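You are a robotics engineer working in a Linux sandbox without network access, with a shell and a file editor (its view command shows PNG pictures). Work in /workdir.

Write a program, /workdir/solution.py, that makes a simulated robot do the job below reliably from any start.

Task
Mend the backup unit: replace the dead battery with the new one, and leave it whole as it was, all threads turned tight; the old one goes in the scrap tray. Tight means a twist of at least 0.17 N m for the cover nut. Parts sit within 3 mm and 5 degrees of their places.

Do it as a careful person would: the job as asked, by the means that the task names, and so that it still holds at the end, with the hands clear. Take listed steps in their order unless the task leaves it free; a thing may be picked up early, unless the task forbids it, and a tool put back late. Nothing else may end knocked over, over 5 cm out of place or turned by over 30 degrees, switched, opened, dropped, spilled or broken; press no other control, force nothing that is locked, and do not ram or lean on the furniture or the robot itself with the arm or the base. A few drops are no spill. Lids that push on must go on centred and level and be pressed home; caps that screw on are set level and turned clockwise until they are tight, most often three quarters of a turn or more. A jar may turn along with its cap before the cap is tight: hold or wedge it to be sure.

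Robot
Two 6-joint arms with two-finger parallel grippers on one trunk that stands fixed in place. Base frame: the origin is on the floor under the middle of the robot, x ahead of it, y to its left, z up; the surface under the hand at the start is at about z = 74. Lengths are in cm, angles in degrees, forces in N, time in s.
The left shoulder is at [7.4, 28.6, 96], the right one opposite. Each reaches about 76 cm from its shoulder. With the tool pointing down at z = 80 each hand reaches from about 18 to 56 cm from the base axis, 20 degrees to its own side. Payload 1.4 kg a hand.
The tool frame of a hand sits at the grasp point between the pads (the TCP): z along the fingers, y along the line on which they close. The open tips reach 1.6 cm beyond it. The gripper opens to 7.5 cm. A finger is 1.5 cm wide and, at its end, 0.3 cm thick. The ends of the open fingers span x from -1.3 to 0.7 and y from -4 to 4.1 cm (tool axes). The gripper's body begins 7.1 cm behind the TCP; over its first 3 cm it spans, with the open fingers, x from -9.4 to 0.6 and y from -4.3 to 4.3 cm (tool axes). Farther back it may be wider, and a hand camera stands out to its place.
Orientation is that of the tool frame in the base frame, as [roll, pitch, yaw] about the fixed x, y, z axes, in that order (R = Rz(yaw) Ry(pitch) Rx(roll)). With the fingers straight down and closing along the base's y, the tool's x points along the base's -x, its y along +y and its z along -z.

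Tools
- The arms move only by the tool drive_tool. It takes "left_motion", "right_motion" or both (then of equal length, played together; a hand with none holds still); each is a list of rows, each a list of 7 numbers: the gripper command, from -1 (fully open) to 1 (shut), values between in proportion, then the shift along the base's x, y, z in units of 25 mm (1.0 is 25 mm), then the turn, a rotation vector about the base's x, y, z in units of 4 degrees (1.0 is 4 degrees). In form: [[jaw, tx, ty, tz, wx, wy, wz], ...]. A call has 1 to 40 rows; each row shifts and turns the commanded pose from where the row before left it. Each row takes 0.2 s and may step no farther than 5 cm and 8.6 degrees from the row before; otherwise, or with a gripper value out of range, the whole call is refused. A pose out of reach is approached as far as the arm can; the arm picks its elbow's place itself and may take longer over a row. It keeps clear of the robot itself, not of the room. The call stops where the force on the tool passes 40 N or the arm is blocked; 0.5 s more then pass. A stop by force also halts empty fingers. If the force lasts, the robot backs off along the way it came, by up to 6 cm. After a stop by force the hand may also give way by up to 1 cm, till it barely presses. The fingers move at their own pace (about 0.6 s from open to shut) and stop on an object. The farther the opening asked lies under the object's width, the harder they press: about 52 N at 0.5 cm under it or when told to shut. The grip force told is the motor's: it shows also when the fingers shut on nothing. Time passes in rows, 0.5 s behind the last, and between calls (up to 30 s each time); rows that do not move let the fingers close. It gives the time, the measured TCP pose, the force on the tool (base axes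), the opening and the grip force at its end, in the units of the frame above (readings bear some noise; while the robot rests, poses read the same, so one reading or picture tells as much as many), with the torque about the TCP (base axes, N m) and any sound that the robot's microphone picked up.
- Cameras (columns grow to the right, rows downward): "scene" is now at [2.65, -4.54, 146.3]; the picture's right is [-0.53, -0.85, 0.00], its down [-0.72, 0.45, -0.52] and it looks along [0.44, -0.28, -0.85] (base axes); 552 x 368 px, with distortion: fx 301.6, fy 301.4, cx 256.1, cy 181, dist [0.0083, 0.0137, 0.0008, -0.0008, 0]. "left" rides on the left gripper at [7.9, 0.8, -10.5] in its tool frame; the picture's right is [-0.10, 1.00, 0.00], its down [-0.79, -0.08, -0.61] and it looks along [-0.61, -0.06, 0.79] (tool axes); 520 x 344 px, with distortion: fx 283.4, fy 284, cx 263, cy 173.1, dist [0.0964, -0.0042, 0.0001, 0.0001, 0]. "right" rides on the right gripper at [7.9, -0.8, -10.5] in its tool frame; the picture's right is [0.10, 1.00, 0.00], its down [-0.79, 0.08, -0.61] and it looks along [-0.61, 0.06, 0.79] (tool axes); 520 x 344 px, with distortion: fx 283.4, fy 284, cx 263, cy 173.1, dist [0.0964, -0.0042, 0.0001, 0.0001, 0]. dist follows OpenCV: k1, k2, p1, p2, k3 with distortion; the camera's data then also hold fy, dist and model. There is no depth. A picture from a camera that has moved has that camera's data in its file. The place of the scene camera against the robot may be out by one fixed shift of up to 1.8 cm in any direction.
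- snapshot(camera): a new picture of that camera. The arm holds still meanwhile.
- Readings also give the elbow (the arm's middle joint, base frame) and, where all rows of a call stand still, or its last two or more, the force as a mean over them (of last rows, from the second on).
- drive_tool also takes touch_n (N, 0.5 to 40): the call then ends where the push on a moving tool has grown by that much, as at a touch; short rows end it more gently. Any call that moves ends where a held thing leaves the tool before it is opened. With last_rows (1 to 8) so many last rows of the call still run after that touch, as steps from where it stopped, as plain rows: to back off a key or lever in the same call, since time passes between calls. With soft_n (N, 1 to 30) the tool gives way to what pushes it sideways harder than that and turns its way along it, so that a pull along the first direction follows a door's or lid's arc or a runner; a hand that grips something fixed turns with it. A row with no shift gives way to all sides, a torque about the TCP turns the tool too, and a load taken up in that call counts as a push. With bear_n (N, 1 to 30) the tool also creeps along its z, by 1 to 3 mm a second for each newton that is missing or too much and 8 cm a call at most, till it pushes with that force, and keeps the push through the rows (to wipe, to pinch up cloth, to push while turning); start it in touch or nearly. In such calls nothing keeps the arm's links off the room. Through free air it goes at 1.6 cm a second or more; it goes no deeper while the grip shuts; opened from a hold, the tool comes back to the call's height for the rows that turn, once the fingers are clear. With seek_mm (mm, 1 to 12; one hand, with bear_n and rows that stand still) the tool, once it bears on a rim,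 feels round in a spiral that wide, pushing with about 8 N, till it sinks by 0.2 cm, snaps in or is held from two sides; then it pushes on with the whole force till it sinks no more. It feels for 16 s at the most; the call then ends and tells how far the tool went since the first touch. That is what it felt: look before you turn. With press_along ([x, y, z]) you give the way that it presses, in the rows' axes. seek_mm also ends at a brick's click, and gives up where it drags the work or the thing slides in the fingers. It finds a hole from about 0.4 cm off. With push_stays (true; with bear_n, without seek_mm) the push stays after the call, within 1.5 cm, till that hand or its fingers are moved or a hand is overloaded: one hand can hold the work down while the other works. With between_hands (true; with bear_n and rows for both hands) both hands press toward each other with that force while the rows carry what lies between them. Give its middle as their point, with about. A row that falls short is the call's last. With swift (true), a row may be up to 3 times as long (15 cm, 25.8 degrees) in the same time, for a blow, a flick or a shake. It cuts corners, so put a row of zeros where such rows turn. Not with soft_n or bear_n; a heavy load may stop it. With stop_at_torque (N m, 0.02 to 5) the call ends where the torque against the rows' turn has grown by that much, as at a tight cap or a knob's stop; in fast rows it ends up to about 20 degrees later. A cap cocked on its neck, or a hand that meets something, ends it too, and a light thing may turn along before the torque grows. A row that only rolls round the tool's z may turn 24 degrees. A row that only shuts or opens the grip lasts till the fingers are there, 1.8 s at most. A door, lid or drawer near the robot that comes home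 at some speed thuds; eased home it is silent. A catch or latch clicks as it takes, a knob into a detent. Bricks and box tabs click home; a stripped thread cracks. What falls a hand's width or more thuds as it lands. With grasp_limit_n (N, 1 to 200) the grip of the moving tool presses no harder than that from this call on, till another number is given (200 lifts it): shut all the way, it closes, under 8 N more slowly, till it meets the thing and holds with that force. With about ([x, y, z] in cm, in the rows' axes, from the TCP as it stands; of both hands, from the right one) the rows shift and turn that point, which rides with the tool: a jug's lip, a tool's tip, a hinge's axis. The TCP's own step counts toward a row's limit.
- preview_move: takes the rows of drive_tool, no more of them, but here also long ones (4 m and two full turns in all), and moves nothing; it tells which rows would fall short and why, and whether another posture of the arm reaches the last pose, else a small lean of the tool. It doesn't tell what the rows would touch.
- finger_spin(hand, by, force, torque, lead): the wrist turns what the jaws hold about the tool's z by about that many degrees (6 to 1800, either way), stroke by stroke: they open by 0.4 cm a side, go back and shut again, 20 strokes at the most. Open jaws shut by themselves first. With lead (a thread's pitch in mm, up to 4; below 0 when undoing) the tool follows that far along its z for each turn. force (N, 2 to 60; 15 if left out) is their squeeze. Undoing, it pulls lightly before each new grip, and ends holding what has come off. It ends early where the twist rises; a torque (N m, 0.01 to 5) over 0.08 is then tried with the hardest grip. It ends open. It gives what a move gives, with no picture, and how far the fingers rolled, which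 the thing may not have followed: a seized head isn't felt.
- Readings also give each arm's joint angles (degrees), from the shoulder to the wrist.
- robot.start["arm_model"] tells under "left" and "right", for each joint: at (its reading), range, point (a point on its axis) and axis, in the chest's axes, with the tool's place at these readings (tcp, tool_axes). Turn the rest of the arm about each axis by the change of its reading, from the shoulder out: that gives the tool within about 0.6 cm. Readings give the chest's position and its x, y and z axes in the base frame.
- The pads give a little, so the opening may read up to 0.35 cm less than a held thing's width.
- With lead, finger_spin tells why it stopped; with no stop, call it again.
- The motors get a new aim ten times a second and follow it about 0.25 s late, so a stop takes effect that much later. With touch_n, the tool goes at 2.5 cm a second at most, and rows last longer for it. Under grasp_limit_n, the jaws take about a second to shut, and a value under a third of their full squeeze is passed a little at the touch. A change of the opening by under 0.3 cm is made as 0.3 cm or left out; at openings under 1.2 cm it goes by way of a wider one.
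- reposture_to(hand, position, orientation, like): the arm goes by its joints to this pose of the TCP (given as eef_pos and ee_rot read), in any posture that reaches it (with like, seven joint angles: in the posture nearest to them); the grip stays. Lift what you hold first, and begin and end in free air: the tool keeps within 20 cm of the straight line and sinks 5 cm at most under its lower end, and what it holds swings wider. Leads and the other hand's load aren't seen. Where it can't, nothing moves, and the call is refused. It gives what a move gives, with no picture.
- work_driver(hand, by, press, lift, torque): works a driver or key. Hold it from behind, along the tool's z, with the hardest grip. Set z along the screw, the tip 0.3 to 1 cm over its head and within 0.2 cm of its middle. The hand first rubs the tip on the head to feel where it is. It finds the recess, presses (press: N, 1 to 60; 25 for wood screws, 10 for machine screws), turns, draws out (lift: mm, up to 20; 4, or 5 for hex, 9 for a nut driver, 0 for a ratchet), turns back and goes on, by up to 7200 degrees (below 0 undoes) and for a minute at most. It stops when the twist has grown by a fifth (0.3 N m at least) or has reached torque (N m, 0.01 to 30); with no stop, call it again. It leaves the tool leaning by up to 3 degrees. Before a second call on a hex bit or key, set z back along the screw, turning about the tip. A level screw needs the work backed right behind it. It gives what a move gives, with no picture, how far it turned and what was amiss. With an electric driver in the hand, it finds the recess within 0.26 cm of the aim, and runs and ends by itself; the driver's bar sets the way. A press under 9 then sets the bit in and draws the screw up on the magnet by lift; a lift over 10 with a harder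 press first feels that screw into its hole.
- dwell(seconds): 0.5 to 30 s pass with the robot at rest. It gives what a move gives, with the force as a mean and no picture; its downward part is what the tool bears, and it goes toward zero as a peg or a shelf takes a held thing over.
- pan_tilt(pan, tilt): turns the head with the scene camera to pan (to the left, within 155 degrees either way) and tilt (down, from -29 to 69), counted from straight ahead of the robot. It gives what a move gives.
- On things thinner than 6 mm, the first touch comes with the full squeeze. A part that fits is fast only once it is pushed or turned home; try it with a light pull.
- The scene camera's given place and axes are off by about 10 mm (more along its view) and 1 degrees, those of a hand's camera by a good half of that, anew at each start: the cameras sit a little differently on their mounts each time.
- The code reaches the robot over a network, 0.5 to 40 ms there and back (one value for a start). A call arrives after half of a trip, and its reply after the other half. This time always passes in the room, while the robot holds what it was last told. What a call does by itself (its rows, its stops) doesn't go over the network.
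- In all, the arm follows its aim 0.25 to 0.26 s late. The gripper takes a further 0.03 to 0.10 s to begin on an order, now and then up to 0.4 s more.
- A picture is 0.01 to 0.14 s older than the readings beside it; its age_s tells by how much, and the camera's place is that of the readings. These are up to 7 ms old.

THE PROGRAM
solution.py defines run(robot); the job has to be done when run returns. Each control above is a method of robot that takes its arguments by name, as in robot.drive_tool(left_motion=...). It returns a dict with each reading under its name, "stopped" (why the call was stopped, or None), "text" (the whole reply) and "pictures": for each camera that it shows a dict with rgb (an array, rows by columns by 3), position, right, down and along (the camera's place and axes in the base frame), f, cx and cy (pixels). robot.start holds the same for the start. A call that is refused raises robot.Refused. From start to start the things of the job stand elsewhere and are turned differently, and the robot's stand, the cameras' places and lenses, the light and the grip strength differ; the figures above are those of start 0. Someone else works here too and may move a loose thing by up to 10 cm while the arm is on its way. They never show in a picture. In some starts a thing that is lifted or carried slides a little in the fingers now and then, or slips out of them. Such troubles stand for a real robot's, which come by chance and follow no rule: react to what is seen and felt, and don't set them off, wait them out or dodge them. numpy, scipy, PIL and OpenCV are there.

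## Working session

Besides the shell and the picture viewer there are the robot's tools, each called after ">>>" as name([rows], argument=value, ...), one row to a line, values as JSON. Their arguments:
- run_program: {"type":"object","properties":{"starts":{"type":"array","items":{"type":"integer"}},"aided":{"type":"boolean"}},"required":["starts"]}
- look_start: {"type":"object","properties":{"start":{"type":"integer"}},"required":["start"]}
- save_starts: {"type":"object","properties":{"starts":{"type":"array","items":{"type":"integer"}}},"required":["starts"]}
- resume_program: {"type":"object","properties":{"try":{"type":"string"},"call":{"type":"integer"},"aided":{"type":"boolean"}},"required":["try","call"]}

Start 0 reads:
clock: 0.0
left_eef_pos: [26.82, 6.03, 99.57]
left_ee_rot: [-180.0, 0.8, 179.7]
left_contact_force: [0.6, 0.4, -1.0]
left_torque: [0.01, 0.0, -0.01]
left_width: 7.5
left_grip_force: 0.0
left_joint angles: [43.8, 16.3, 0.0, 82.2, 80.9, 90.6, 43.5]
left_elbow: [12.8, 23.49, 121.29]
right_eef_pos: [28.36, -27.52, 99.47]
right_ee_rot: [179.4, 0.6, 180.0]
right_contact_force: [0.3, -0.4, -0.7]
right_torque: [-0.01, -0.01, -0.01]
right_width: 7.5
right_grip_force: 0.1
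right_joint angles: [5.0, -1.3, 0.0, 102.4, 78.2, 89.5, 5.0]
right_elbow: [7.39, -29.89, 122.4]
chest position: [0.0, -0.01, 96.0]
chest axes: [[1.0, 0.0, 0.0], [0.0, 1.0, 0.0], [0.0, 0.0, 1.0]]
head pan, tilt: [-32.1, 58.5]
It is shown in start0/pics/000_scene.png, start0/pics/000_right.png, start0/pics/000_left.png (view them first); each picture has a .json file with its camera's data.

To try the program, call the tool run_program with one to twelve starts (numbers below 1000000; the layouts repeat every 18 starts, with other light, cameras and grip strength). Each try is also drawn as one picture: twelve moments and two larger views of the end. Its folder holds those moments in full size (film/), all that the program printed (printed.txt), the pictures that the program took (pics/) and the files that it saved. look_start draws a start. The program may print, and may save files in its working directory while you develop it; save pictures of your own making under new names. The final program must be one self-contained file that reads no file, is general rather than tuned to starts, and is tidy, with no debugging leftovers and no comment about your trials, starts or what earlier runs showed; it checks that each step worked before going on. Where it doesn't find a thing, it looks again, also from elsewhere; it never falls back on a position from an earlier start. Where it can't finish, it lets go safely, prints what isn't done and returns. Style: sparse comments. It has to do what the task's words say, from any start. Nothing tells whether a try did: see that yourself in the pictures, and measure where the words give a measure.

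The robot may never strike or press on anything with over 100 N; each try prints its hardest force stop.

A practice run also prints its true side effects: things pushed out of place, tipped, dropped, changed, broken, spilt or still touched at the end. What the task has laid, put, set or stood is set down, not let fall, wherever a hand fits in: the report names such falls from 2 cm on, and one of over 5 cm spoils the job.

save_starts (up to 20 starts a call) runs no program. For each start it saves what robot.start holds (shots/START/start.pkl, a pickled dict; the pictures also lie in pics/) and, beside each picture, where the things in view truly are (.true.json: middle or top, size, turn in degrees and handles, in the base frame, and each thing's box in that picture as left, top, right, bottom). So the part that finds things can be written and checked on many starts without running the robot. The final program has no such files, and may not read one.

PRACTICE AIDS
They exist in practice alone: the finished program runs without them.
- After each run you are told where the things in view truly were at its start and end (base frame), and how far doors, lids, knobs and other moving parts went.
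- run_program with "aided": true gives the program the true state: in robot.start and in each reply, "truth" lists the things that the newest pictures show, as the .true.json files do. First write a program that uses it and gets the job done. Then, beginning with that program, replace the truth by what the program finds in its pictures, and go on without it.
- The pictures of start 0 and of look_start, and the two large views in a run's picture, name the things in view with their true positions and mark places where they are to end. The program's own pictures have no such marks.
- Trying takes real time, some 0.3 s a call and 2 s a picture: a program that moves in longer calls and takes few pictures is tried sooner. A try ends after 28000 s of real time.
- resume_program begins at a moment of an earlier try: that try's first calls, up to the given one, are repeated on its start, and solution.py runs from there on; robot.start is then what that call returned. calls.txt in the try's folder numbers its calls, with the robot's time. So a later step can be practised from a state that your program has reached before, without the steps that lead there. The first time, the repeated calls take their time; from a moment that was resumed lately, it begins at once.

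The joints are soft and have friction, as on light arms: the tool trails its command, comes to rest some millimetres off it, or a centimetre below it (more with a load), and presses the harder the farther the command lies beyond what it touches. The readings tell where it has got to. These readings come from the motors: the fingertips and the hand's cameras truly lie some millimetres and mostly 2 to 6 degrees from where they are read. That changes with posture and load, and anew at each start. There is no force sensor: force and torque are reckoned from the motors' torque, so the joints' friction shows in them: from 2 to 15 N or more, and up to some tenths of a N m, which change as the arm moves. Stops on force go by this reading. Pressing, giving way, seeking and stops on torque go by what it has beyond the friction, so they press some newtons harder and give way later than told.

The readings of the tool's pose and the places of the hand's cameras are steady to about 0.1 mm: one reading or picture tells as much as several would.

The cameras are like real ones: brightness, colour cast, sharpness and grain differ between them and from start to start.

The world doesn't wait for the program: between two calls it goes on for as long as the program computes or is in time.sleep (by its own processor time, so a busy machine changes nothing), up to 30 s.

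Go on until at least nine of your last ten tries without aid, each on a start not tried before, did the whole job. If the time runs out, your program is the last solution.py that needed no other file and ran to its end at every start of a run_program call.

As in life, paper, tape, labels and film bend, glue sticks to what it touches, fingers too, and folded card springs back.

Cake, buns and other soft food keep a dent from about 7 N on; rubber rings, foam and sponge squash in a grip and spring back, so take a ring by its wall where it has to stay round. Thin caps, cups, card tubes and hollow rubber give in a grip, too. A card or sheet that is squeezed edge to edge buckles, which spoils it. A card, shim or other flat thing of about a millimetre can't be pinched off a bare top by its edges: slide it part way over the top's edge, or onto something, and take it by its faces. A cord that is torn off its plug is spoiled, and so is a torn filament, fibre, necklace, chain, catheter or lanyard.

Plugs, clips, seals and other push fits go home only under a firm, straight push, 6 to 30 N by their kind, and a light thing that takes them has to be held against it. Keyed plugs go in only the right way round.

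```bash
cd /workdir; ls -laR . | head -50; cat start0/pics/*.json; nproc; free -g; python3 -c "import numpy, scipy, cv2, PIL; print(numpy.__version__, scipy.__version__, cv2.__version__, PIL.__version__)"; python3 --version
```

```text
.:
total 16
drwxr-xr-x  4 agent agent 4096 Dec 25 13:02 .
drwxr-xr-x 22 root  root  4096 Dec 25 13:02 ..
drwxr-xr-x  2 agent agent 4096 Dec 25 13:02 pics
drwxr-xr-x  3 agent agent 4096 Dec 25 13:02 start0

./pics:
total 8
drwxr-xr-x 2 agent agent 4096 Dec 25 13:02 .
drwxr-xr-x 4 agent agent 4096 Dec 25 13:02 ..

./start0:
total 12
drwxr-xr-x 3 agent agent 4096 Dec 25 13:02 .
drwxr-xr-x 4 agent agent 4096 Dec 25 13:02 ..
drwxr-xr-x 2 agent agent 4096 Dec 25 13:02 pics

./start0/pics:
total 736
drwxr-xr-x 2 agent agent   4096 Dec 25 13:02 .
drwxr-xr-x 3 agent agent   4096 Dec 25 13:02 ..
-rw-r--r-- 1 agent agent    274 Jan  1  1970 000_left.json
-rw-r--r-- 1 agent agent 207771 Jan  1  1970 000_left.png
-rw-r--r-- 1 agent agent    274 Jan  1  1970 000_right.json
-rw-r--r-- 1 agent agent 223885 Jan  1  1970 000_right.png
-rw-r--r-- 1 agent agent    272 Jan  1  1970 000_scene.json
-rw-r--r-- 1 agent agent 297165 Jan  1  1970 000_scene.png
{"position": [18.88, 6.88, 109.89], "right": [0.1042, 0.9946, 0.0004], "down": [0.7778, -0.0817, 0.6231], "along": [0.6197, -0.0647, -0.7822], "f": 283.4, "cx": 263.0, "cy": 173.1, "fy": 284.0, "dist": [0.0964, -0.0042, 0.0001, 0.0001, 0], "model": "radial", "age_s": 0.107}{"position": [20.38, -28.28, 109.7], "right": [-0.0978, 0.9952, 0.0083], "down": [0.7812, 0.0716, 0.6203], "along": [0.6166, 0.0672, -0.7844], "f": 283.4, "cx": 263.0, "cy": 173.1, "fy": 284.0, "dist": [0.0964, -0.0042, 0.0001, 0.0001, 0], "model": "radial", "age_s": 0.121}{"position": [2.65, -4.54, 146.3], "right": [-0.5308, -0.8475, 0.0],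 "down": [-0.7229, 0.4528, -0.5219], "along": [0.4423, -0.2771, -0.853], "f": 301.6, "cx": 256.1, "cy": 181.0, "fy": 301.4, "dist": [0.0083, 0.0137, 0.0008, -0.0008, 0], "model": "radial", "age_s": 0.103}2
               total        used        free      shared  buff/cache   available
Mem:               3           0           3           0           0           3
Swap:              0           0           0
2.3.5 1.16.1 4.12.0 12.3.0
Python 3.13.15
```

View /workdir/start0/pics/000_scene.png

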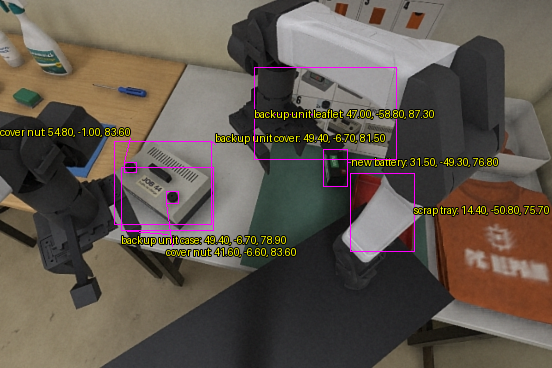

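View /workdir/start0/pics/000_right.png

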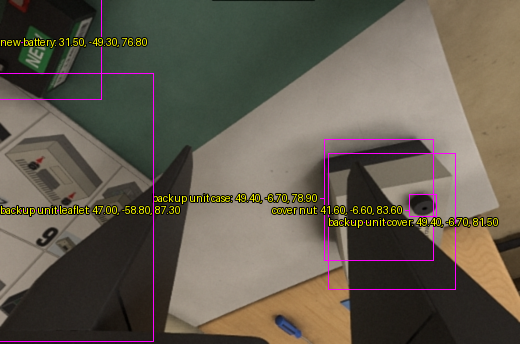

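View /workdir/start0/pics/000_left.png

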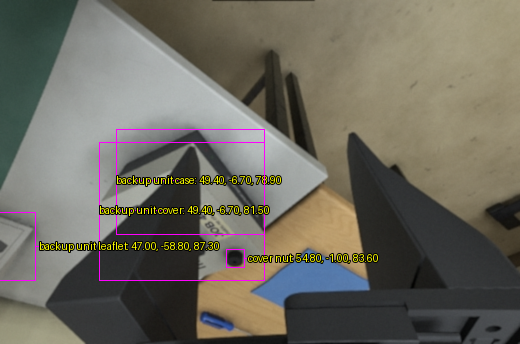

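>>> save_starts(starts=[0,1,2,3,4,5,6,7,8,9,10,11,12,13,14,15,16,17])

```text
shots/0: start.pkl, pics/000_scene.true.json, pics/000_right.true.json, pics/000_left.true.json
shots/1: start.pkl, pics/000_scene.true.json, pics/000_right.true.json, pics/000_left.true.json
shots/2: start.pkl, pics/000_scene.true.json, pics/000_right.true.json, pics/000_left.true.json
shots/3: start.pkl, pics/000_scene.true.json, pics/000_right.true.json, pics/000_left.true.json
shots/4: start.pkl, pics/000_scene.true.json, pics/000_right.true.json, pics/000_left.true.json
shots/5: start.pkl, pics/000_scene.true.json, pics/000_right.true.json, pics/000_left.true.json
shots/6: start.pkl, pics/000_scene.true.json, pics/000_right.true.json, pics/000_left.true.json
shots/7: start.pkl, pics/000_scene.true.json, pics/000_right.true.json, pics/000_left.true.json
shots/8: start.pkl, pics/000_scene.true.json, pics/000_right.true.json, pics/000_left.true.json
shots/9: start.pkl, pics/000_scene.true.json, pics/000_right.true.json, pics/000_left.true.json
shots/10: start.pkl, pics/000_scene.true.json, pics/000_right.true.json, pics/000_left.true.json
shots/11: start.pkl, pics/000_scene.true.json, pics/000_right.true.json, pics/000_left.true.json
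shots/12: start.pkl, pics/000_scene.true.json, pics/000_right.true.json, pics/000_left.true.json
shots/13: start.pkl, pics/000_scene.true.json, pics/000_right.true.json, pics/000_left.true.json
shots/14: start.pkl, pics/000_scene.true.json, pics/000_right.true.json, pics/000_left.true.json
shots/15: start.pkl, pics/000_scene.true.json, pics/000_right.true.json, pics/000_left.true.json
shots/16: start.pkl, pics/000_scene.true.json, pics/000_right.true.json, pics/000_left.true.json
shots/17: start.pkl, pics/000_scene.true.json, pics/000_right.true.json, pics/000_left.true.json
```

>>> look_start(start=1)

```text
clock: 0.0
left_eef_pos: [25.77, 38.37, 99.45]
left_ee_rot: [179.2, 0.1, -179.8]
left_contact_force: [0.4, 0.4, -0.8]
left_torque: [-0.02, 0.01, -0.02]
left_width: 7.49
left_grip_force: 0.0
left_joint angles: [-18.7, -3.8, 0.0, 105.0, 78.5, 90.7, -18.5]
left_elbow: [6.18, 30.11, 122.29]
right_eef_pos: [40.0, -30.39, 88.45]
right_ee_rot: [-179.5, 0.8, -179.9]
right_contact_force: [0.1, 0.1, -0.1]
right_torque: [0.0, -0.01, 0.02]
right_width: 7.49
right_grip_force: 0.0
right_joint angles: [-0.3, 26.6, 0.0, 93.4, 59.2, 90.5, -0.4]
right_elbow: [19.8, -30.08, 119.59]
chest position: [0.0, 0.0, 96.01]
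chest axes: [[1.0, 0.0, 0.0], [0.0, 1.0, 0.0], [0.0, 0.0, 1.0]]
head pan, tilt: [23.1, 56.2]
pictures: runs/002_start1/pics/000_scene.png, runs/002_start1/pics/000_right.png, runs/002_start1/pics/000_left.png
```

```bash
cd /workdir; ls -R shots/0 runs; cat shots/0/pics/000_scene.true.json; echo; python3 -c "
import pickle
d=pickle.load(open('shots/0/start.pkl','rb'))
for k,v in d.items():
    if k=='pictures':
        for c,p in v.items(): print(c,{a:(b if a!='rgb' else b.shape) for a,b in p.items()})
    else: print(k,repr(v))
"
```

```text
runs:
002_start1

runs/002_start1:
pics

runs/002_start1/pics:
000_left.json
000_left.png
000_right.json
000_right.png
000_scene.json
000_scene.png

shots/0:
pics
start.pkl

shots/0/pics:
000_left.json
000_left.png
000_left.true.json
000_right.json
000_right.png
000_right.true.json
000_scene.json
000_scene.png
000_scene.true.json
{"time_s": 0.0, "things": [{"name": "backup unit case", "centre": [49.4, -6.7, 78.9], "size": [20.0, 13.0, 9.9], "yaw": -157.0, "tilt": 0, "foot_top_z": [74.0, 83.9], "box": [121, 167, 213, 230]}, {"name": "new battery", "centre": [31.5, -49.3, 76.8], "size": [9.7, 4.3, 5.6], "yaw": 148.0, "tilt": 0, "foot_top_z": [74.0, 79.6], "box": [323, 149, 347, 186]}, {"name": "backup unit cover", "centre": [49.4, -6.7, 81.5], "size": [20.0, 13.0, 7.0], "yaw": -157.0, "tilt": 0, "foot_top_z": [78.0, 85.0], "box": [114, 141, 211, 224]}, {"name": "cover nut", "centre": [54.8, -1.0, 83.6], "size": [2.4, 2.4, 1.6], "yaw": -157.0, "tilt": 0, "foot_top_z": [82.8, 84.4], "box": [124, 162, 136, 172]}, {"name": "cover nut", "centre": [41.6, -6.6, 83.6], "size": [2.4, 2.4, 1.6], "yaw": -157.0, "tilt": 0, "foot_top_z": [82.8, 84.4], "box": [166, 191, 178, 203]}, {"name": "scrap tray", "centre": [14.4, -50.8, 75.7], "size": [15.0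, 19.0, 3.5], "yaw": -140.0, "tilt": 0, "foot_top_z": [74.0, 77.5], "box": [350, 173, 414, 251]}, {"name": "backup unit leaflet", "centre": [47.0, -58.8, 87.3], "size": [42.0, 19.3, 26.5], "yaw": -135.0, "tilt": 0, "foot_top_z": [74.0, 100.5], "box": [254, 67, 396, 159]}]}
stopped None
text 'clock: 0.0\nleft_eef_pos: [26.82, 6.03, 99.57]\nleft_ee_rot: [-180.0, 0.8, 179.7]\nleft_contact_force: [0.6, 0.4, -1.0]\nleft_torque: [0.01, 0.0, -0.01]\nleft_width: 7.5\nleft_grip_force: 0.0\nleft_joint angles: [43.8, 16.3, 0.0, 82.2, 80.9, 90.6, 43.5]\nleft_elbow: [12.8, 23.49, 121.29]\nright_eef_pos: [28.36, -27.52, 99.47]\nright_ee_rot: [179.4, 0.6, 180.0]\nright_contact_force: [0.3, -0.4, -0.7]\nright_torque: [-0.01, -0.01, -0.01]\nright_width: 7.5\nright_grip_force: 0.1\nright_joint angles: [5.0, -1.3, 0.0, 102.4, 78.2, 89.5, 5.0]\nright_elbow: [7.39, -29.89, 122.4]\nchest position: [0.0, -0.01, 96.0]\nchest axes: [[1.0, 0.0, 0.0], [0.0, 1.0, 0.0], [0.0, 0.0, 1.0]]\nhead pan, tilt: [-32.1, 58.5]'
clock 0.0
left_eef_pos [26.82, 6.03, 99.57]
left_ee_rot [-180.0, 0.8, 179.7]
left_contact_force [0.6, 0.4, -1.0]
left_torque [0.01, 0.0, -0.01]
left_width 7.5
left_grip_force 0.0
left_joint angles [43.8, 16.3, 0.0, 82.2, 80.9, 90.6, 43.5]
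left_elbow [12.8, 23.49, 121.29]
right_eef_pos [28.36, -27.52, 99.47]
right_ee_rot [179.4, 0.6, 180.0]
right_contact_force [0.3, -0.4, -0.7]
right_torque [-0.01, -0.01, -0.01]
right_width 7.5
right_grip_force 0.1
right_joint angles [5.0, -1.3, 0.0, 102.4, 78.2, 89.5, 5.0]
right_elbow [7.39, -29.89, 122.4]
chest position [0.0, -0.01, 96.0]
chest axes [[1.0, 0.0, 0.0], [0.0, 1.0, 0.0], [0.0, 0.0, 1.0]]
head pan, tilt [-32.1, 58.5]
scene {'position': array([  2.65,  -4.54, 146.3 ]), 'right': array([-0.5308, -0.8475,  0.    ]), 'down': array([-0.7229,  0.4528, -0.5219]), 'along': array([ 0.4423, -0.2771, -0.853 ]), 'f': 301.6, 'cx': 256.1, 'cy': 181.0, 'fy': 301.4, 'dist': array([ 0.0083,  0.0137,  0.0008, -0.0008,  0.    ]), 'model': 'radial', 'age_s': 0.103, 'rgb': (368, 552, 3)}
right {'position': array([ 20.38, -28.28, 109.7 ]), 'right': array([-0.0978,  0.9952,  0.0083]), 'down': array([0.7812, 0.0716, 0.6203]), 'along': array([ 0.6166,  0.0672, -0.7844]), 'f': 283.4, 'cx': 263.0, 'cy': 173.1, 'fy': 284.0, 'dist': array([ 0.0964, -0.0042,  0.0001,  0.0001,  0.    ]), 'model': 'radial', 'age_s': 0.121, 'rgb': (344, 520, 3)}
left {'position': array([ 18.88,   6.88, 109.89]), 'right': array([1.042e-01, 9.946e-01, 4.000e-04]), 'down': array([ 0.7778, -0.0817,  0.6231]), 'along': array([ 0.6197, -0.0647, -0.7822]), 'f': 283.4, 'cx': 263.0, 'cy': 173.1, 'fy': 284.0, 'dist': array([ 0.0964, -0.0042,  0.0001,  0.0001,  0.    ]), 'model': 'radial', 'age_s': 0.107, 'rgb': (344, 520, 3)}
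arm_model {'left': {'at': [43.83, 16.31, 0.0, 82.15, 80.92, 90.57, 43.5], 'range': [[-148.0, 173.0], [-88.0, 118.0], [0.0, 0.0], [2.0, 175.0], [-88.0, 88.0], [2.0, 178.0], [-118.0, 118.0]], 'point': [[6.0, 30.0, -4.09], [7.44, 28.61, 0.0], [7.44, 28.61, 0.0], [12.79, 23.48, 25.34], [30.91, 6.09, 27.67], [33.82, 3.3, 20.31], [31.02, 6.03, 16.74]], 'axis': [[0.0, 0.0, -1.0], [0.6925, 0.7214, 0.0], [0.0, 0.0, 0.0], [0.6925, 0.7214, 0.0], [0.6925, 0.7214, 0.0], [0.7214, -0.6925, 0.0107], [-0.0146, 0.0003, 0.9999]], 'slides': [False, False, False, False, False, False, False], 'tcp': [26.81, 6.05, 3.57], 'tool_axes': [[-0.9999, 0.0058, -0.0146], [0.0058, 1.0, -0.0002], [0.0146, -0.0003, -0.9999]]}, 'right': {'at': [5.01, -1.3, 0.0, 102.44, 78.21, 89.48, 4.96], 'range': [[-148.0, 173.0], [-88.0, 118.0], [0.0, 0.0], [2.0, 175.0], [-88.0, 88.0], [2.0, 178.0], [-118.0, 118.0]], 'point': [[6.0, -30.0, -4.09], [7.99, -29.82, 0.0], [7.99, -29.82, 0.0], [7.4, -29.88, 26.39], [32.5, -27.67, 27.55], [36.52, -27.32, 20.19], [32.62, -27.63, 16.62]], 'axis': [[0.0, 0.0, 1.0], [-0.0873, 0.9962, 0.0], [0.0, 0.0, 0.0], [-0.0873, 0.9962, 0.0], [-0.0873, 0.9962, 0.0], [-0.9961, -0.0873, -0.0113], [0.0105, 0.0101, -0.9999]], 'slides': [False, False, False, False, False, False, False], 'tcp': [28.36, -27.51, 3.47], 'tool_axes': [[-0.9999, -0.0008, -0.0105], [-0.0009, 0.9999, 0.0101], [0.0105, 0.0101, -0.9999]]}}
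```

View /workdir/runs/002_start1/pics/000_scene.png

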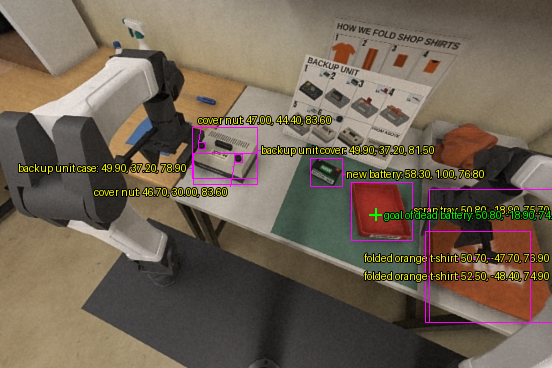

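```bash
cd /workdir; mkdir -p tmp; cat > tmp/mont.py <<'E'
import pickle, json, numpy as np, cv2
ims=[]
for s in range(18):
    d=pickle.load(open(f'shots/{s}/start.pkl','rb'))
    im=d['pictures']['scene']['rgb'].copy()
    cv2.putText(im,str(s),(5,25),0,0.9,(255,255,0),2)
    ims.append(im)
    th={}
    for c in ['scene','left','right']:
        for t in json.load(open(f'shots/{s}/pics/000_{c}.true.json'))['things']:
            th[(t['name'],tuple(t['centre']))]=t
    print('---',s,d['left_eef_pos'],d['right_eef_pos'],d['head pan, tilt'],d['pictures']['scene']['f'],d['pictures']['left']['f'], im.shape, d['pictures']['left']['rgb'].shape)
    for k,t in sorted(th.items()):
        print('   ',t['name'],t['centre'],t['size'],t['yaw'],t['foot_top_z'])
for k in range(2):
    rows=[np.hstack(ims[k*9+r*3:k*9+r*3+3]) for r in range(3)]
    cv2.imwrite(f'tmp/m{k}.png',np.vstack(rows)[:,:,::-1])
E
python3 tmp/mont.py
```

```text
--- 0 [26.82, 6.03, 99.57] [28.36, -27.52, 99.47] [-32.1, 58.5] 301.6 283.4 (368, 552, 3) (344, 520, 3)
    backup unit case [49.4, -6.7, 78.9] [20.0, 13.0, 9.9] -157.0 [74.0, 83.9]
    backup unit cover [49.4, -6.7, 81.5] [20.0, 13.0, 7.0] -157.0 [78.0, 85.0]
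    backup unit leaflet [47.0, -58.8, 87.3] [42.0, 19.3, 26.5] -135.0 [74.0, 100.5]
    cover nut [41.6, -6.6, 83.6] [2.4, 2.4, 1.6] -157.0 [82.8, 84.4]
    cover nut [54.8, -1.0, 83.6] [2.4, 2.4, 1.6] -157.0 [82.8, 84.4]
    new battery [31.5, -49.3, 76.8] [9.7, 4.3, 5.6] 148.0 [74.0, 79.6]
    scrap tray [14.4, -50.8, 75.7] [15.0, 19.0, 3.5] -140.0 [74.0, 77.5]Traceback (most recent call last):
  File "/workdir/tmp/mont.py", line 11, in <module>
    th[(t['name'],tuple(t['centre']))]=t
                        ~^^^^^^^^^^
KeyError: 'centre'
```

View /workdir/tmp/m0.png

```text
The path /workdir/tmp/m0.png does not exist. Please provide a valid path.
```

View /workdir/tmp/m1.png

```text
The path /workdir/tmp/m1.png does not exist. Please provide a valid path.
```

```bash
cd /workdir; sed -i "s/th\[(t\['name'\],tuple(t\['centre'\]))\]=t/t.setdefault('centre',t.get('top',[0]));th[(t['name'],tuple(t['centre']))]=t/; s/print('   ',t\['name'\],t\['centre'\],t\['size'\],t\['yaw'\],t\['foot_top_z'\])/print('   ',{a:b for a,b in t.items() if a not in ('box','tilt')}.values()) if 'shirt' not in t['name'] else 0/" tmp/mont.py; python3 tmp/mont.py | sed 's/dict_values//'
```

```text
--- 0 [26.82, 6.03, 99.57] [28.36, -27.52, 99.47] [-32.1, 58.5] 301.6 283.4 (368, 552, 3) (344, 520, 3)
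    (['backup unit case', [49.4, -6.7, 78.9], [20.0, 13.0, 9.9], -157.0, [74.0, 83.9]])
    (['backup unit cover', [49.4, -6.7, 81.5], [20.0, 13.0, 7.0], -157.0, [78.0, 85.0]])
    (['backup unit leaflet', [47.0, -58.8, 87.3], [42.0, 19.3, 26.5], -135.0, [74.0, 100.5]])
    (['cover nut', [41.6, -6.6, 83.6], [2.4, 2.4, 1.6], -157.0, [82.8, 84.4]])
    (['cover nut', [54.8, -1.0, 83.6], [2.4, 2.4, 1.6], -157.0, [82.8, 84.4]])
    (['new battery', [31.5, -49.3, 76.8], [9.7, 4.3, 5.6], 148.0, [74.0, 79.6]])
    (['scrap tray', [14.4, -50.8, 75.7], [15.0, 19.0, 3.5], -140.0, [74.0, 77.5]])
--- 1 [25.77, 38.37, 99.45] [40.0, -30.39, 88.45] [23.1, 56.2] 242.1 283.4 (368, 552, 3) (344, 520, 3)
    (['backup unit case', [49.9, 37.2, 78.9], [20.0, 13.0, 9.9], -91.0, [74.0, 83.9]])
    (['backup unit cover', [49.9, 37.2, 81.5], [20.0, 13.0, 7.0], -91.0, [78.0, 85.0]])
    (['cover nut', [46.7, 30.0, 83.6], [2.4, 2.4, 1.6], -91.0, [82.8, 84.4]])
    (['cover nut', [47.0, 44.4, 83.6], [2.4, 2.4, 1.6], -91.0, [82.8, 84.4]])
    (['new battery', [58.3, 1.0, 76.8], [9.7, 4.3, 5.6], -102.0, [74.0, 79.6]])
    (['scrap tray', [50.8, -18.9, 74.4], [14.4, 18.4], -72.0, [50.8, -18.9, 74.4]])
    (['scrap tray', [50.8, -18.9, 75.7], [15.0, 19.0, 3.5], -72.0, [74.0, 77.5]])
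--- 2 [31.73, 23.89, 103.09] [27.29, -0.47, 99.67] [15.5, 61.5] 285.5 283.4 (368, 552, 3) (344, 520, 3)
    (['backup unit case', [50.8, 20.7, 78.9], [20.0, 13.0, 9.9], -62.0, [74.0, 83.9]])
    (['backup unit cover', [50.8, 20.7, 81.5], [20.0, 13.0, 7.0], -62.0, [78.0, 85.0]])
    (['cover nut', [44.6, 25.6, 83.6], [2.4, 2.4, 1.6], -62.0, [82.8, 84.4]])
    (['cover nut', [51.5, 12.9, 83.6], [2.4, 2.4, 1.6], -62.0, [82.8, 84.4]])
    (['new battery', [56.7, 1.4, 76.8], [9.7, 4.3, 5.6], -100.0, [74.0, 79.6]])
    (['scrap tray', [41.3, -10.6, 74.4], [14.4, 18.4], -83.0, [41.3, -10.6, 74.4]])
    (['scrap tray', [41.3, -10.6, 75.7], [15.0, 19.0, 3.5], -83.0, [74.0, 77.5]])
--- 3 [30.53, 24.95, 99.5] [27.32, -3.68, 99.53] [7.0, 55.9] 271.8 283.4 (368, 552, 3) (344, 520, 3)
    (['backup unit case', [52.1, 17.9, 78.9], [20.0, 13.0, 9.9], -73.0, [74.0, 83.9]])
    (['backup unit cover', [52.1, 17.9, 81.5], [20.0, 13.0, 7.0], -73.0, [78.0, 85.0]])
    (['cover nut', [47.0, 23.8, 83.6], [2.4, 2.4, 1.6], -73.0, [82.8, 84.4]])
    (['cover nut', [51.3, 10.1, 83.6], [2.4, 2.4, 1.6], -73.0, [82.8, 84.4]])
    (['new battery', [70.9, -13.6, 76.8], [9.7, 4.3, 5.6], -85.0, [74.0, 79.6]])
    (['scrap tray', [50.9, -23.6, 74.4], [14.4, 18.4], -93.0, [50.9, -23.6, 74.4]])
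    (['scrap tray', [50.9, -23.6, 75.7], [15.0, 19.0, 3.5], -93.0, [74.0, 77.5]])
--- 4 [25.63, 33.85, 99.37] [39.86, -30.04, 88.44] [22.3, 61.8] 219.2 283.4 (368, 552, 3) (344, 520, 3)
    (['backup unit case', [41.5, 34.4, 78.9], [20.0, 13.0, 9.9], -62.0, [74.0, 83.9]])
    (['backup unit cover', [41.5, 34.4, 81.5], [20.0, 13.0, 7.0], -62.0, [78.0, 85.0]])
    (['cover nut', [35.4, 39.4, 83.6], [2.4, 2.4, 1.6], -62.0, [82.8, 84.4]])
    (['cover nut', [42.0, 26.6, 83.6], [2.4, 2.4, 1.6], -62.0, [82.8, 84.4]])
    (['new battery', [56.4, 0.7, 76.8], [9.7, 4.3, 5.6], -168.0, [74.0, 79.6]])
    (['scrap tray', [40.5, -16.5, 74.4], [14.4, 18.4], -88.0, [40.5, -16.5, 74.4]])
    (['scrap tray', [40.5, -16.5, 75.7], [15.0, 19.0, 3.5], -88.0, [74.0, 77.5]])
--- 5 [32.05, 34.97, 99.51] [27.3, -0.04, 99.58] [10.2, 57.3] 258.0 283.4 (368, 552, 3) (344, 520, 3)
    (['backup unit case', [49.9, 29.5, 78.9], [20.0, 13.0, 9.9], -61.0, [74.0, 83.9]])
    (['backup unit cover', [49.9, 29.6, 81.5], [20.0, 13.0, 7.0], -61.0, [78.0, 85.0]])
    (['cover nut', [43.7, 34.3, 83.6], [2.4, 2.4, 1.6], -61.0, [82.8, 84.4]])
    (['cover nut', [50.7, 21.8, 83.6], [2.4, 2.4, 1.6], -61.0, [82.8, 84.4]])
    (['new battery', [70.7, -4.6, 76.8], [9.7, 4.3, 5.6], -3.0, [74.0, 79.6]])
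    (['scrap tray', [53.2, -22.2, 74.4], [14.4, 18.4], -122.0, [53.2, -22.2, 74.4]])
    (['scrap tray', [53.2, -22.2, 75.7], [15.0, 19.0, 3.5], -122.0, [74.0, 77.5]])
--- 6 [30.73, 24.64, 102.31] [27.3, -1.29, 99.59] [-3.3, 55.2] 263.1 283.4 (368, 552, 3) (344, 520, 3)
    (['backup unit case', [55.4, 23.2, 78.9], [20.0, 13.0, 9.9], -117.0, [74.0, 83.9]])
    (['backup unit cover', [55.4, 23.2, 81.5], [20.0, 13.0, 7.0], -117.0, [78.0, 85.0]])
    (['cover nut', [49.4, 18.2, 83.6], [2.4, 2.4, 1.6], -117.0, [82.8, 84.4]])
    (['cover nut', [55.9, 31.0, 83.6], [2.4, 2.4, 1.6], -117.0, [82.8, 84.4]])
    (['new battery', [71.9, -11.1, 76.8], [9.7, 4.3, 5.6], -25.0, [74.0, 79.6]])
    (['scrap tray', [52.9, -24.1, 74.4], [14.4, 18.4], -107.0, [52.9, -24.1, 74.4]])
    (['scrap tray', [52.9, -24.1, 75.7], [15.0, 19.0, 3.5], -107.0, [74.0, 77.5]])
--- 7 [29.37, 15.81, 99.54] [31.38, -11.41, 99.65] [5.4, 55.8] 298.4 283.4 (368, 552, 3) (344, 520, 3)
    (['backup unit case', [49.1, 10.2, 78.9], [20.0, 13.0, 9.9], -73.0, [74.0, 83.9]])
    (['backup unit cover', [49.1, 10.2, 81.5], [20.0, 13.0, 7.0], -73.0, [78.0, 85.0]])
    (['cover nut', [44.0, 16.1, 83.6], [2.4, 2.4, 1.6], -73.0, [82.8, 84.4]])
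    (['cover nut', [48.3, 2.4, 83.6], [2.4, 2.4, 1.6], -73.0, [82.8, 84.4]])
    (['new battery', [73.8, 11.2, 76.8], [9.7, 4.3, 5.6], -47.0, [74.0, 79.6]])
    (['scrap tray', [70.2, -6.9, 74.4], [14.4, 18.4], -34.0, [70.2, -6.9, 74.4]])
--- 8 [28.02, 17.5, 99.54] [26.56, -7.05, 99.57] [-7.0, 57.0] 270.2 283.4 (368, 552, 3) (344, 520, 3)
    (['backup unit case', [53.0, 13.8, 78.9], [20.0, 13.0, 9.9], -66.0, [74.0, 83.9]])
    (['backup unit cover', [53.0, 13.8, 81.5], [20.0, 13.0, 7.0], -66.0, [78.0, 85.0]])
    (['cover nut', [47.3, 19.1, 83.6], [2.4, 2.4, 1.6], -66.0, [82.8, 84.4]])
    (['cover nut', [53.1, 5.9, 83.6], [2.4, 2.4, 1.6], -66.0, [82.8, 84.4]])
    (['new battery', [59.2, -5.5, 76.8], [9.7, 4.3, 5.6], -91.0, [74.0, 79.6]])
    (['scrap tray', [44.8, -17.2, 74.4], [14.4, 18.4], -86.0, [44.8, -17.2, 74.4]])
    (['scrap tray', [44.8, -17.2, 75.7], [15.0, 19.0, 3.5], -86.0, [74.0, 77.5]])
--- 9 [25.2, 30.4, 99.38] [27.16, -2.31, 99.52] [1.7, 56.3] 262.6 283.4 (368, 552, 3) (344, 520, 3)
    (['backup unit case', [47.5, 28.3, 78.9], [20.0, 13.0, 9.9], -134.0, [74.0, 83.9]])
    (['backup unit cover', [47.5, 28.3, 81.5], [20.0, 13.0, 7.0], -134.0, [78.0, 85.0]])
    (['cover nut', [40.3, 25.3, 83.6], [2.4, 2.4, 1.6], -134.0, [82.8, 84.4]])
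    (['cover nut', [50.4, 35.6, 83.6], [2.4, 2.4, 1.6], -134.0, [82.8, 84.4]])
    (['new battery', [66.1, -9.1, 76.8], [9.7, 4.3, 5.6], -129.0, [74.0, 79.6]])
    (['scrap tray', [60.4, -26.3, 74.4], [14.4, 18.4], -84.0, [60.4, -26.3, 74.4]])
--- 10 [20.61, 51.41, 101.74] [27.16, -1.65, 99.63] [2.5, 52.7] 236.2 283.4 (368, 552, 3) (344, 520, 3)
    (['backup unit case', [53.8, 20.4, 78.9], [20.0, 13.0, 9.9], -148.0, [74.0, 83.9]])
    (['backup unit cover', [53.8, 20.4, 81.5], [20.0, 13.0, 7.0], -148.0, [78.0, 85.0]])
    (['cover nut', [46.1, 19.2, 83.6], [2.4, 2.4, 1.6], -148.0, [82.8, 84.4]])
    (['cover nut', [58.3, 26.8, 83.6], [2.4, 2.4, 1.6], -148.0, [82.8, 84.4]])
    (['new battery', [59.6, 0.3, 76.8], [9.7, 4.3, 5.6], -72.0, [74.0, 79.6]])
    (['scrap tray', [42.3, -15.9, 74.4], [14.4, 18.4], -84.0, [42.3, -15.9, 74.4]])
    (['scrap tray', [42.3, -15.9, 75.7], [15.0, 19.0, 3.5], -84.0, [74.0, 77.5]])
--- 11 [28.07, 27.96, 102.15] [26.89, 0.63, 99.61] [12.0, 59.3] 257.8 283.4 (368, 552, 3) (344, 520, 3)
    (['backup unit case', [42.2, 29.3, 78.9], [20.0, 13.0, 9.9], -112.0, [74.0, 83.9]])
    (['backup unit cover', [42.2, 29.3, 81.5], [20.0, 13.0, 7.0], -112.0, [78.0, 85.0]])
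    (['cover nut', [36.6, 23.8, 83.6], [2.4, 2.4, 1.6], -112.0, [82.8, 84.4]])
    (['cover nut', [42.0, 37.1, 83.6], [2.4, 2.4, 1.6], -112.0, [82.8, 84.4]])
    (['new battery', [54.7, -5.0, 76.8], [9.7, 4.3, 5.6], 151.0, [74.0, 79.6]])
    (['scrap tray', [47.3, -23.1, 74.4], [14.4, 18.4], -67.0, [47.3, -23.1, 74.4]])
    (['scrap tray', [47.3, -23.1, 75.7], [15.0, 19.0, 3.5], -67.0, [74.0, 77.5]])
--- 12 [33.1, 30.78, 99.46] [26.89, -4.04, 99.63] [5.4, 56.8] 240.8 283.4 (368, 552, 3) (344, 520, 3)
    (['backup unit case', [48.0, 23.2, 78.9], [20.0, 13.0, 9.9], -36.0, [74.0, 83.9]])
    (['backup unit cover', [48.0, 23.2, 81.5], [20.0, 13.0, 7.0], -36.0, [78.0, 85.0]])
    (['cover nut', [40.3, 25.0, 83.6], [2.4, 2.4, 1.6], -36.0, [82.8, 84.4]])
    (['cover nut', [52.0, 16.5, 83.6], [2.4, 2.4, 1.6], -36.0, [82.8, 84.4]])
    (['new battery', [59.6, -4.9, 76.8], [9.7, 4.3, 5.6], -94.0, [74.0, 79.6]])
    (['scrap tray', [50.7, -20.4, 74.4], [14.4, 18.4], -96.0, [50.7, -20.4, 74.4]])
    (['scrap tray', [50.7, -20.4, 75.7], [15.0, 19.0, 3.5], -96.0, [74.0, 77.5]])
--- 13 [22.01, 50.56, 99.38] [27.35, -3.58, 99.55] [9.9, 57.0] 227.6 283.4 (368, 552, 3) (344, 520, 3)
    (['backup unit case', [50.9, 18.8, 78.9], [20.0, 13.0, 9.9], -74.0, [74.0, 83.9]])
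    (['backup unit cover', [50.9, 18.8, 81.5], [20.0, 13.0, 7.0], -74.0, [78.0, 85.0]])
    (['cover nut', [45.9, 24.8, 83.6], [2.4, 2.4, 1.6], -74.0, [82.8, 84.4]])
    (['cover nut', [49.9, 11.0, 83.6], [2.4, 2.4, 1.6], -74.0, [82.8, 84.4]])
    (['new battery', [68.5, 0.2, 76.8], [9.7, 4.3, 5.6], -119.0, [74.0, 79.6]])
    (['scrap tray', [60.0, -21.7, 74.4], [14.4, 18.4], -92.0, [60.0, -21.7, 74.4]])
    (['scrap tray', [60.0, -21.7, 75.7], [15.0, 19.0, 3.5], -92.0, [74.0, 77.5]])
--- 14 [32.49, 22.51, 99.44] [27.12, -2.92, 99.59] [8.9, 54.7] 212.2 283.4 (368, 552, 3) (344, 520, 3)
    (['backup unit case', [55.3, 17.8, 78.9], [20.0, 13.0, 9.9], -112.0, [74.0, 83.9]])
    (['backup unit cover', [55.3, 17.8, 81.5], [20.0, 13.0, 7.0], -112.0, [78.0, 85.0]])
    (['cover nut', [49.7, 12.3, 83.6], [2.4, 2.4, 1.6], -112.0, [82.8, 84.4]])
    (['cover nut', [55.1, 25.6, 83.6], [2.4, 2.4, 1.6], -112.0, [82.8, 84.4]])
    (['new battery', [73.0, -1.5, 76.8], [9.7, 4.3, 5.6], -92.0, [74.0, 79.6]])
    (['scrap tray', [63.1, -17.1, 74.4], [14.4, 18.4], -88.0, [63.1, -17.1, 74.4]])
--- 15 [30.95, 24.71, 99.56] [27.04, -3.53, 99.66] [24.2, 47.1] 212.8 283.4 (368, 552, 3) (344, 520, 3)
    (['backup unit case', [46.5, 18.6, 78.9], [20.0, 13.0, 9.9], -97.0, [74.0, 83.9]])
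    (['backup unit cover', [46.5, 18.6, 81.5], [20.0, 13.0, 7.0], -97.0, [78.0, 85.0]])
    (['cover nut', [42.5, 11.8, 83.6], [2.4, 2.4, 1.6], -97.0, [82.8, 84.4]])
    (['cover nut', [44.3, 26.1, 83.6], [2.4, 2.4, 1.6], -97.0, [82.8, 84.4]])
    (['new battery', [69.4, 9.7, 76.8], [9.7, 4.3, 5.6], -44.0, [74.0, 79.6]])
    (['scrap tray', [66.8, -13.0, 74.4], [14.4, 18.4], -50.0, [66.8, -13.0, 74.4]])
--- 16 [33.02, 31.91, 99.47] [39.89, -30.37, 88.48] [10.2, 57.1] 263.3 283.4 (368, 552, 3) (344, 520, 3)
    (['backup unit case', [48.7, 30.8, 78.9], [20.0, 13.0, 9.9], -122.0, [74.0, 83.9]])
    (['backup unit cover', [48.7, 30.8, 81.5], [20.0, 13.0, 7.0], -122.0, [78.0, 85.0]])
    (['cover nut', [42.2, 26.4, 83.6], [2.4, 2.4, 1.6], -122.0, [82.8, 84.4]])
    (['cover nut', [49.9, 38.5, 83.6], [2.4, 2.4, 1.6], -122.0, [82.8, 84.4]])
    (['new battery', [63.7, -7.1, 76.8], [9.7, 4.3, 5.6], -77.0, [74.0, 79.6]])
    (['scrap tray', [47.1, -17.4, 74.4], [14.4, 18.4], -99.0, [47.1, -17.4, 74.4]])
    (['scrap tray', [47.1, -17.4, 75.7], [15.0, 19.0, 3.5], -99.0, [74.0, 77.5]])
--- 17 [30.92, 24.55, 99.51] [27.0, -3.43, 101.55] [4.2, 54.5] 257.4 283.4 (368, 552, 3) (344, 520, 3)
    (['backup unit case', [52.5, 19.7, 78.9], [20.0, 13.0, 9.9], -72.0, [74.0, 83.9]])
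    (['backup unit cover', [52.5, 19.7, 81.5], [20.0, 13.0, 7.0], -72.0, [78.0, 85.0]])
    (['cover nut', [47.3, 25.6, 83.6], [2.4, 2.4, 1.6], -72.0, [82.8, 84.4]])
    (['cover nut', [51.7, 11.9, 83.6], [2.4, 2.4, 1.6], -72.0, [82.8, 84.4]])
    (['new battery', [71.9, -8.2, 76.8], [9.7, 4.3, 5.6], 147.0, [74.0, 79.6]])
    (['scrap tray', [53.6, -26.1, 74.4], [14.4, 18.4], -88.0, [53.6, -26.1, 74.4]])
    (['scrap tray', [53.6, -26.1, 75.7], [15.0, 19.0, 3.5], -88.0, [74.0, 77.5]])
```

View /workdir/tmp/m0.png

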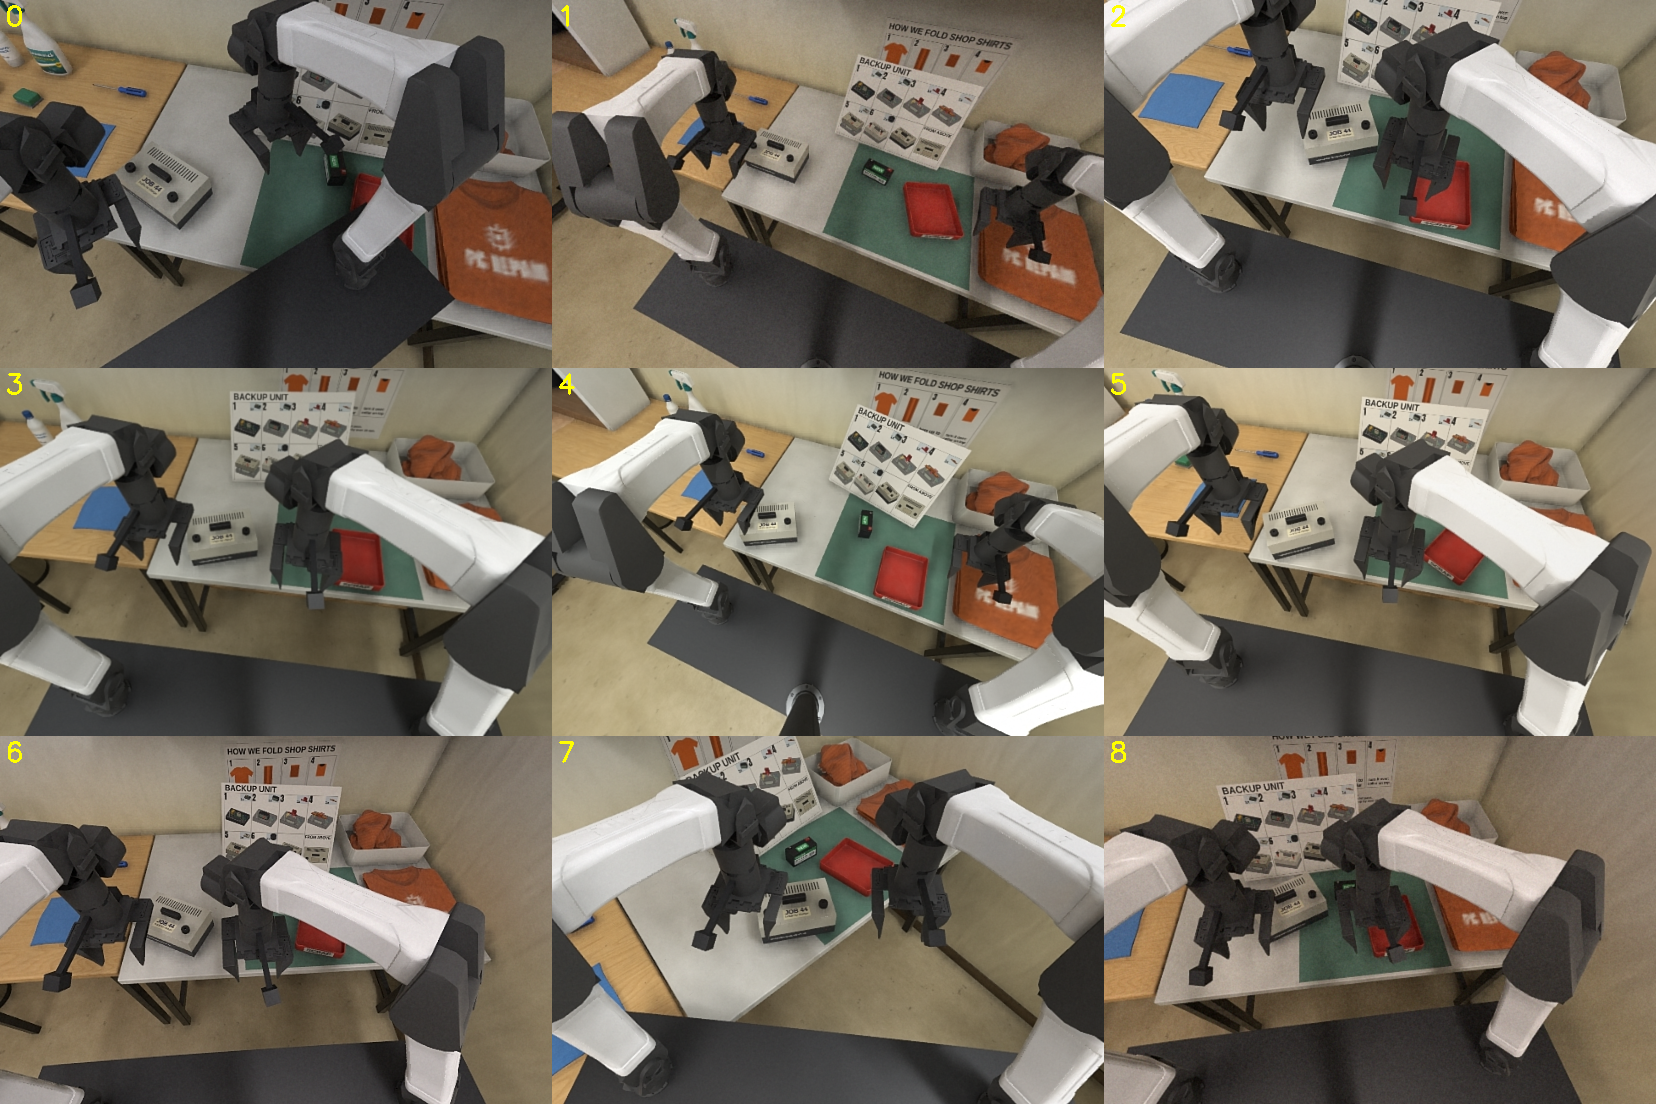

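View /workdir/tmp/m1.png

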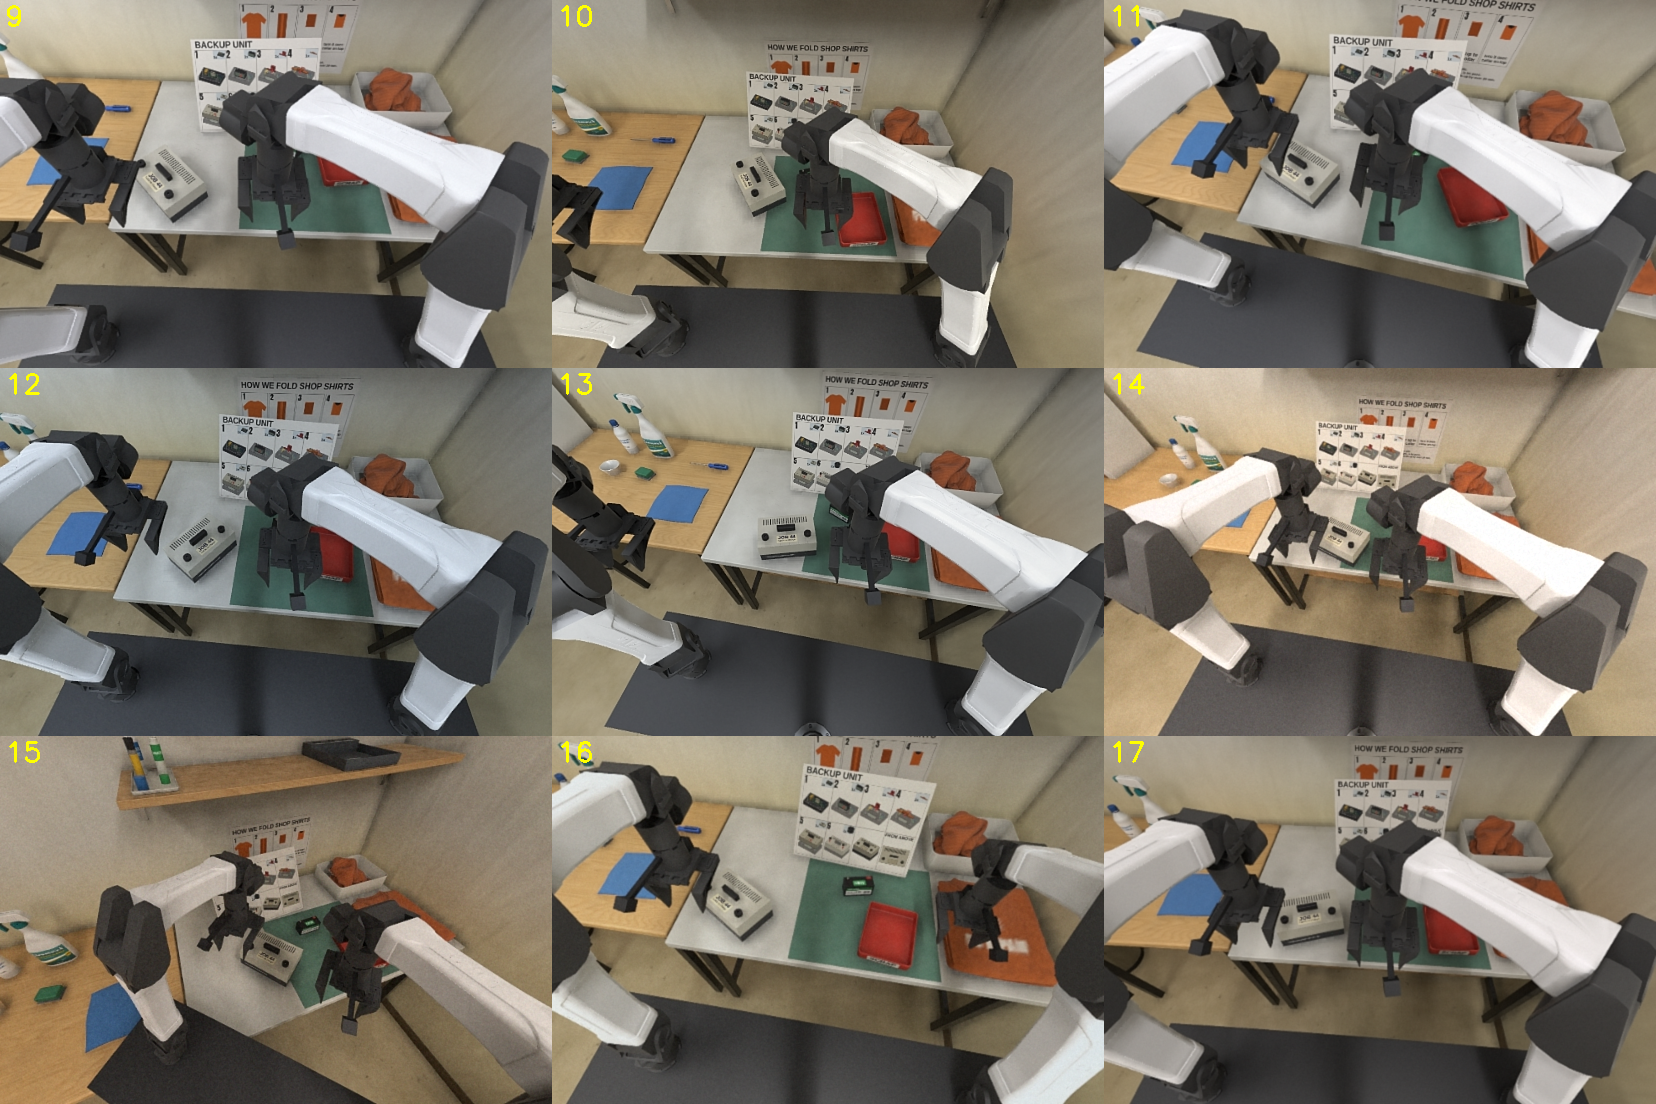

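```bash
cd /workdir; cat > solution.py <<'E'
import numpy as np, os, sys, time
from scipy.spatial.transform import Rotation as Ro

def R_of(rpy): return Ro.from_euler('xyz', rpy, degrees=True).as_matrix()
def down(yaw, pitch=0):
    return Ro.from_euler('z', yaw, degrees=True).as_matrix() @ Ro.from_euler('y', -pitch, degrees=True).as_matrix() @ np.diag([-1.,1,-1])

def run(robot):
    print(os.getcwd(), os.listdir('.'), sys.argv, [m for m in dir(robot)])
    print(robot.start.keys())
    print(robot.start.get('truth'))
    st = {'r': robot.start}
    def go(h, p, R, jaw=-1):
        r = st['r']
        p0 = np.array(r[h+'_eef_pos']); R0 = R_of(r[h+'_ee_rot'])
        d = np.array(p)-p0; w = Ro.from_matrix(R@R0.T).as_rotvec(degrees=True)
        n = int(max(np.linalg.norm(d)/3, np.linalg.norm(w)/6))+1
        rows = [[jaw, *(d/n/2.5), *(w/n/4)]]*n
        rows = [[float(x) for x in q] for q in rows]
        pv = robot.preview_move(**{h+'_motion': rows})
        print('PV', pv)
        r = robot.drive_tool(**{h+'_motion': rows})
        st['r'] = r
        print('GO', h, p, {k:v for k,v in r.items() if k not in ('pictures',)}, list(r.get('pictures',{})))
    def snap(c):
        r = robot.snapshot(camera=c)
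        print('SNAP', [k for k in r], r['text'], list(r['pictures']))
    n = np.array([-.707,.707,0]); u = np.array([-.707,-.707,0])
    c = np.array([47.,-58.8,87.3])
    R = down(-45, 22)
    for off, dz, dist in [(0,0,36),(-14,6,22),(-5,6,22),(5,6,22),(14,6,22),(14,-5,23),(5,-5,23),(-5,-5,23),(-14,-5,23)]:
        along = R@np.array([-.61,.06,.79])
        tgt = c + u*off + np.array([0,0,dz])*0.89 - n*dz*0.45 + n*2
        cam = tgt - along*dist
        p = cam - R@np.array([7.9,-.8,-10.5])
        go('right', p, R)
        snap('right')
E
```

```text
(no output)
```

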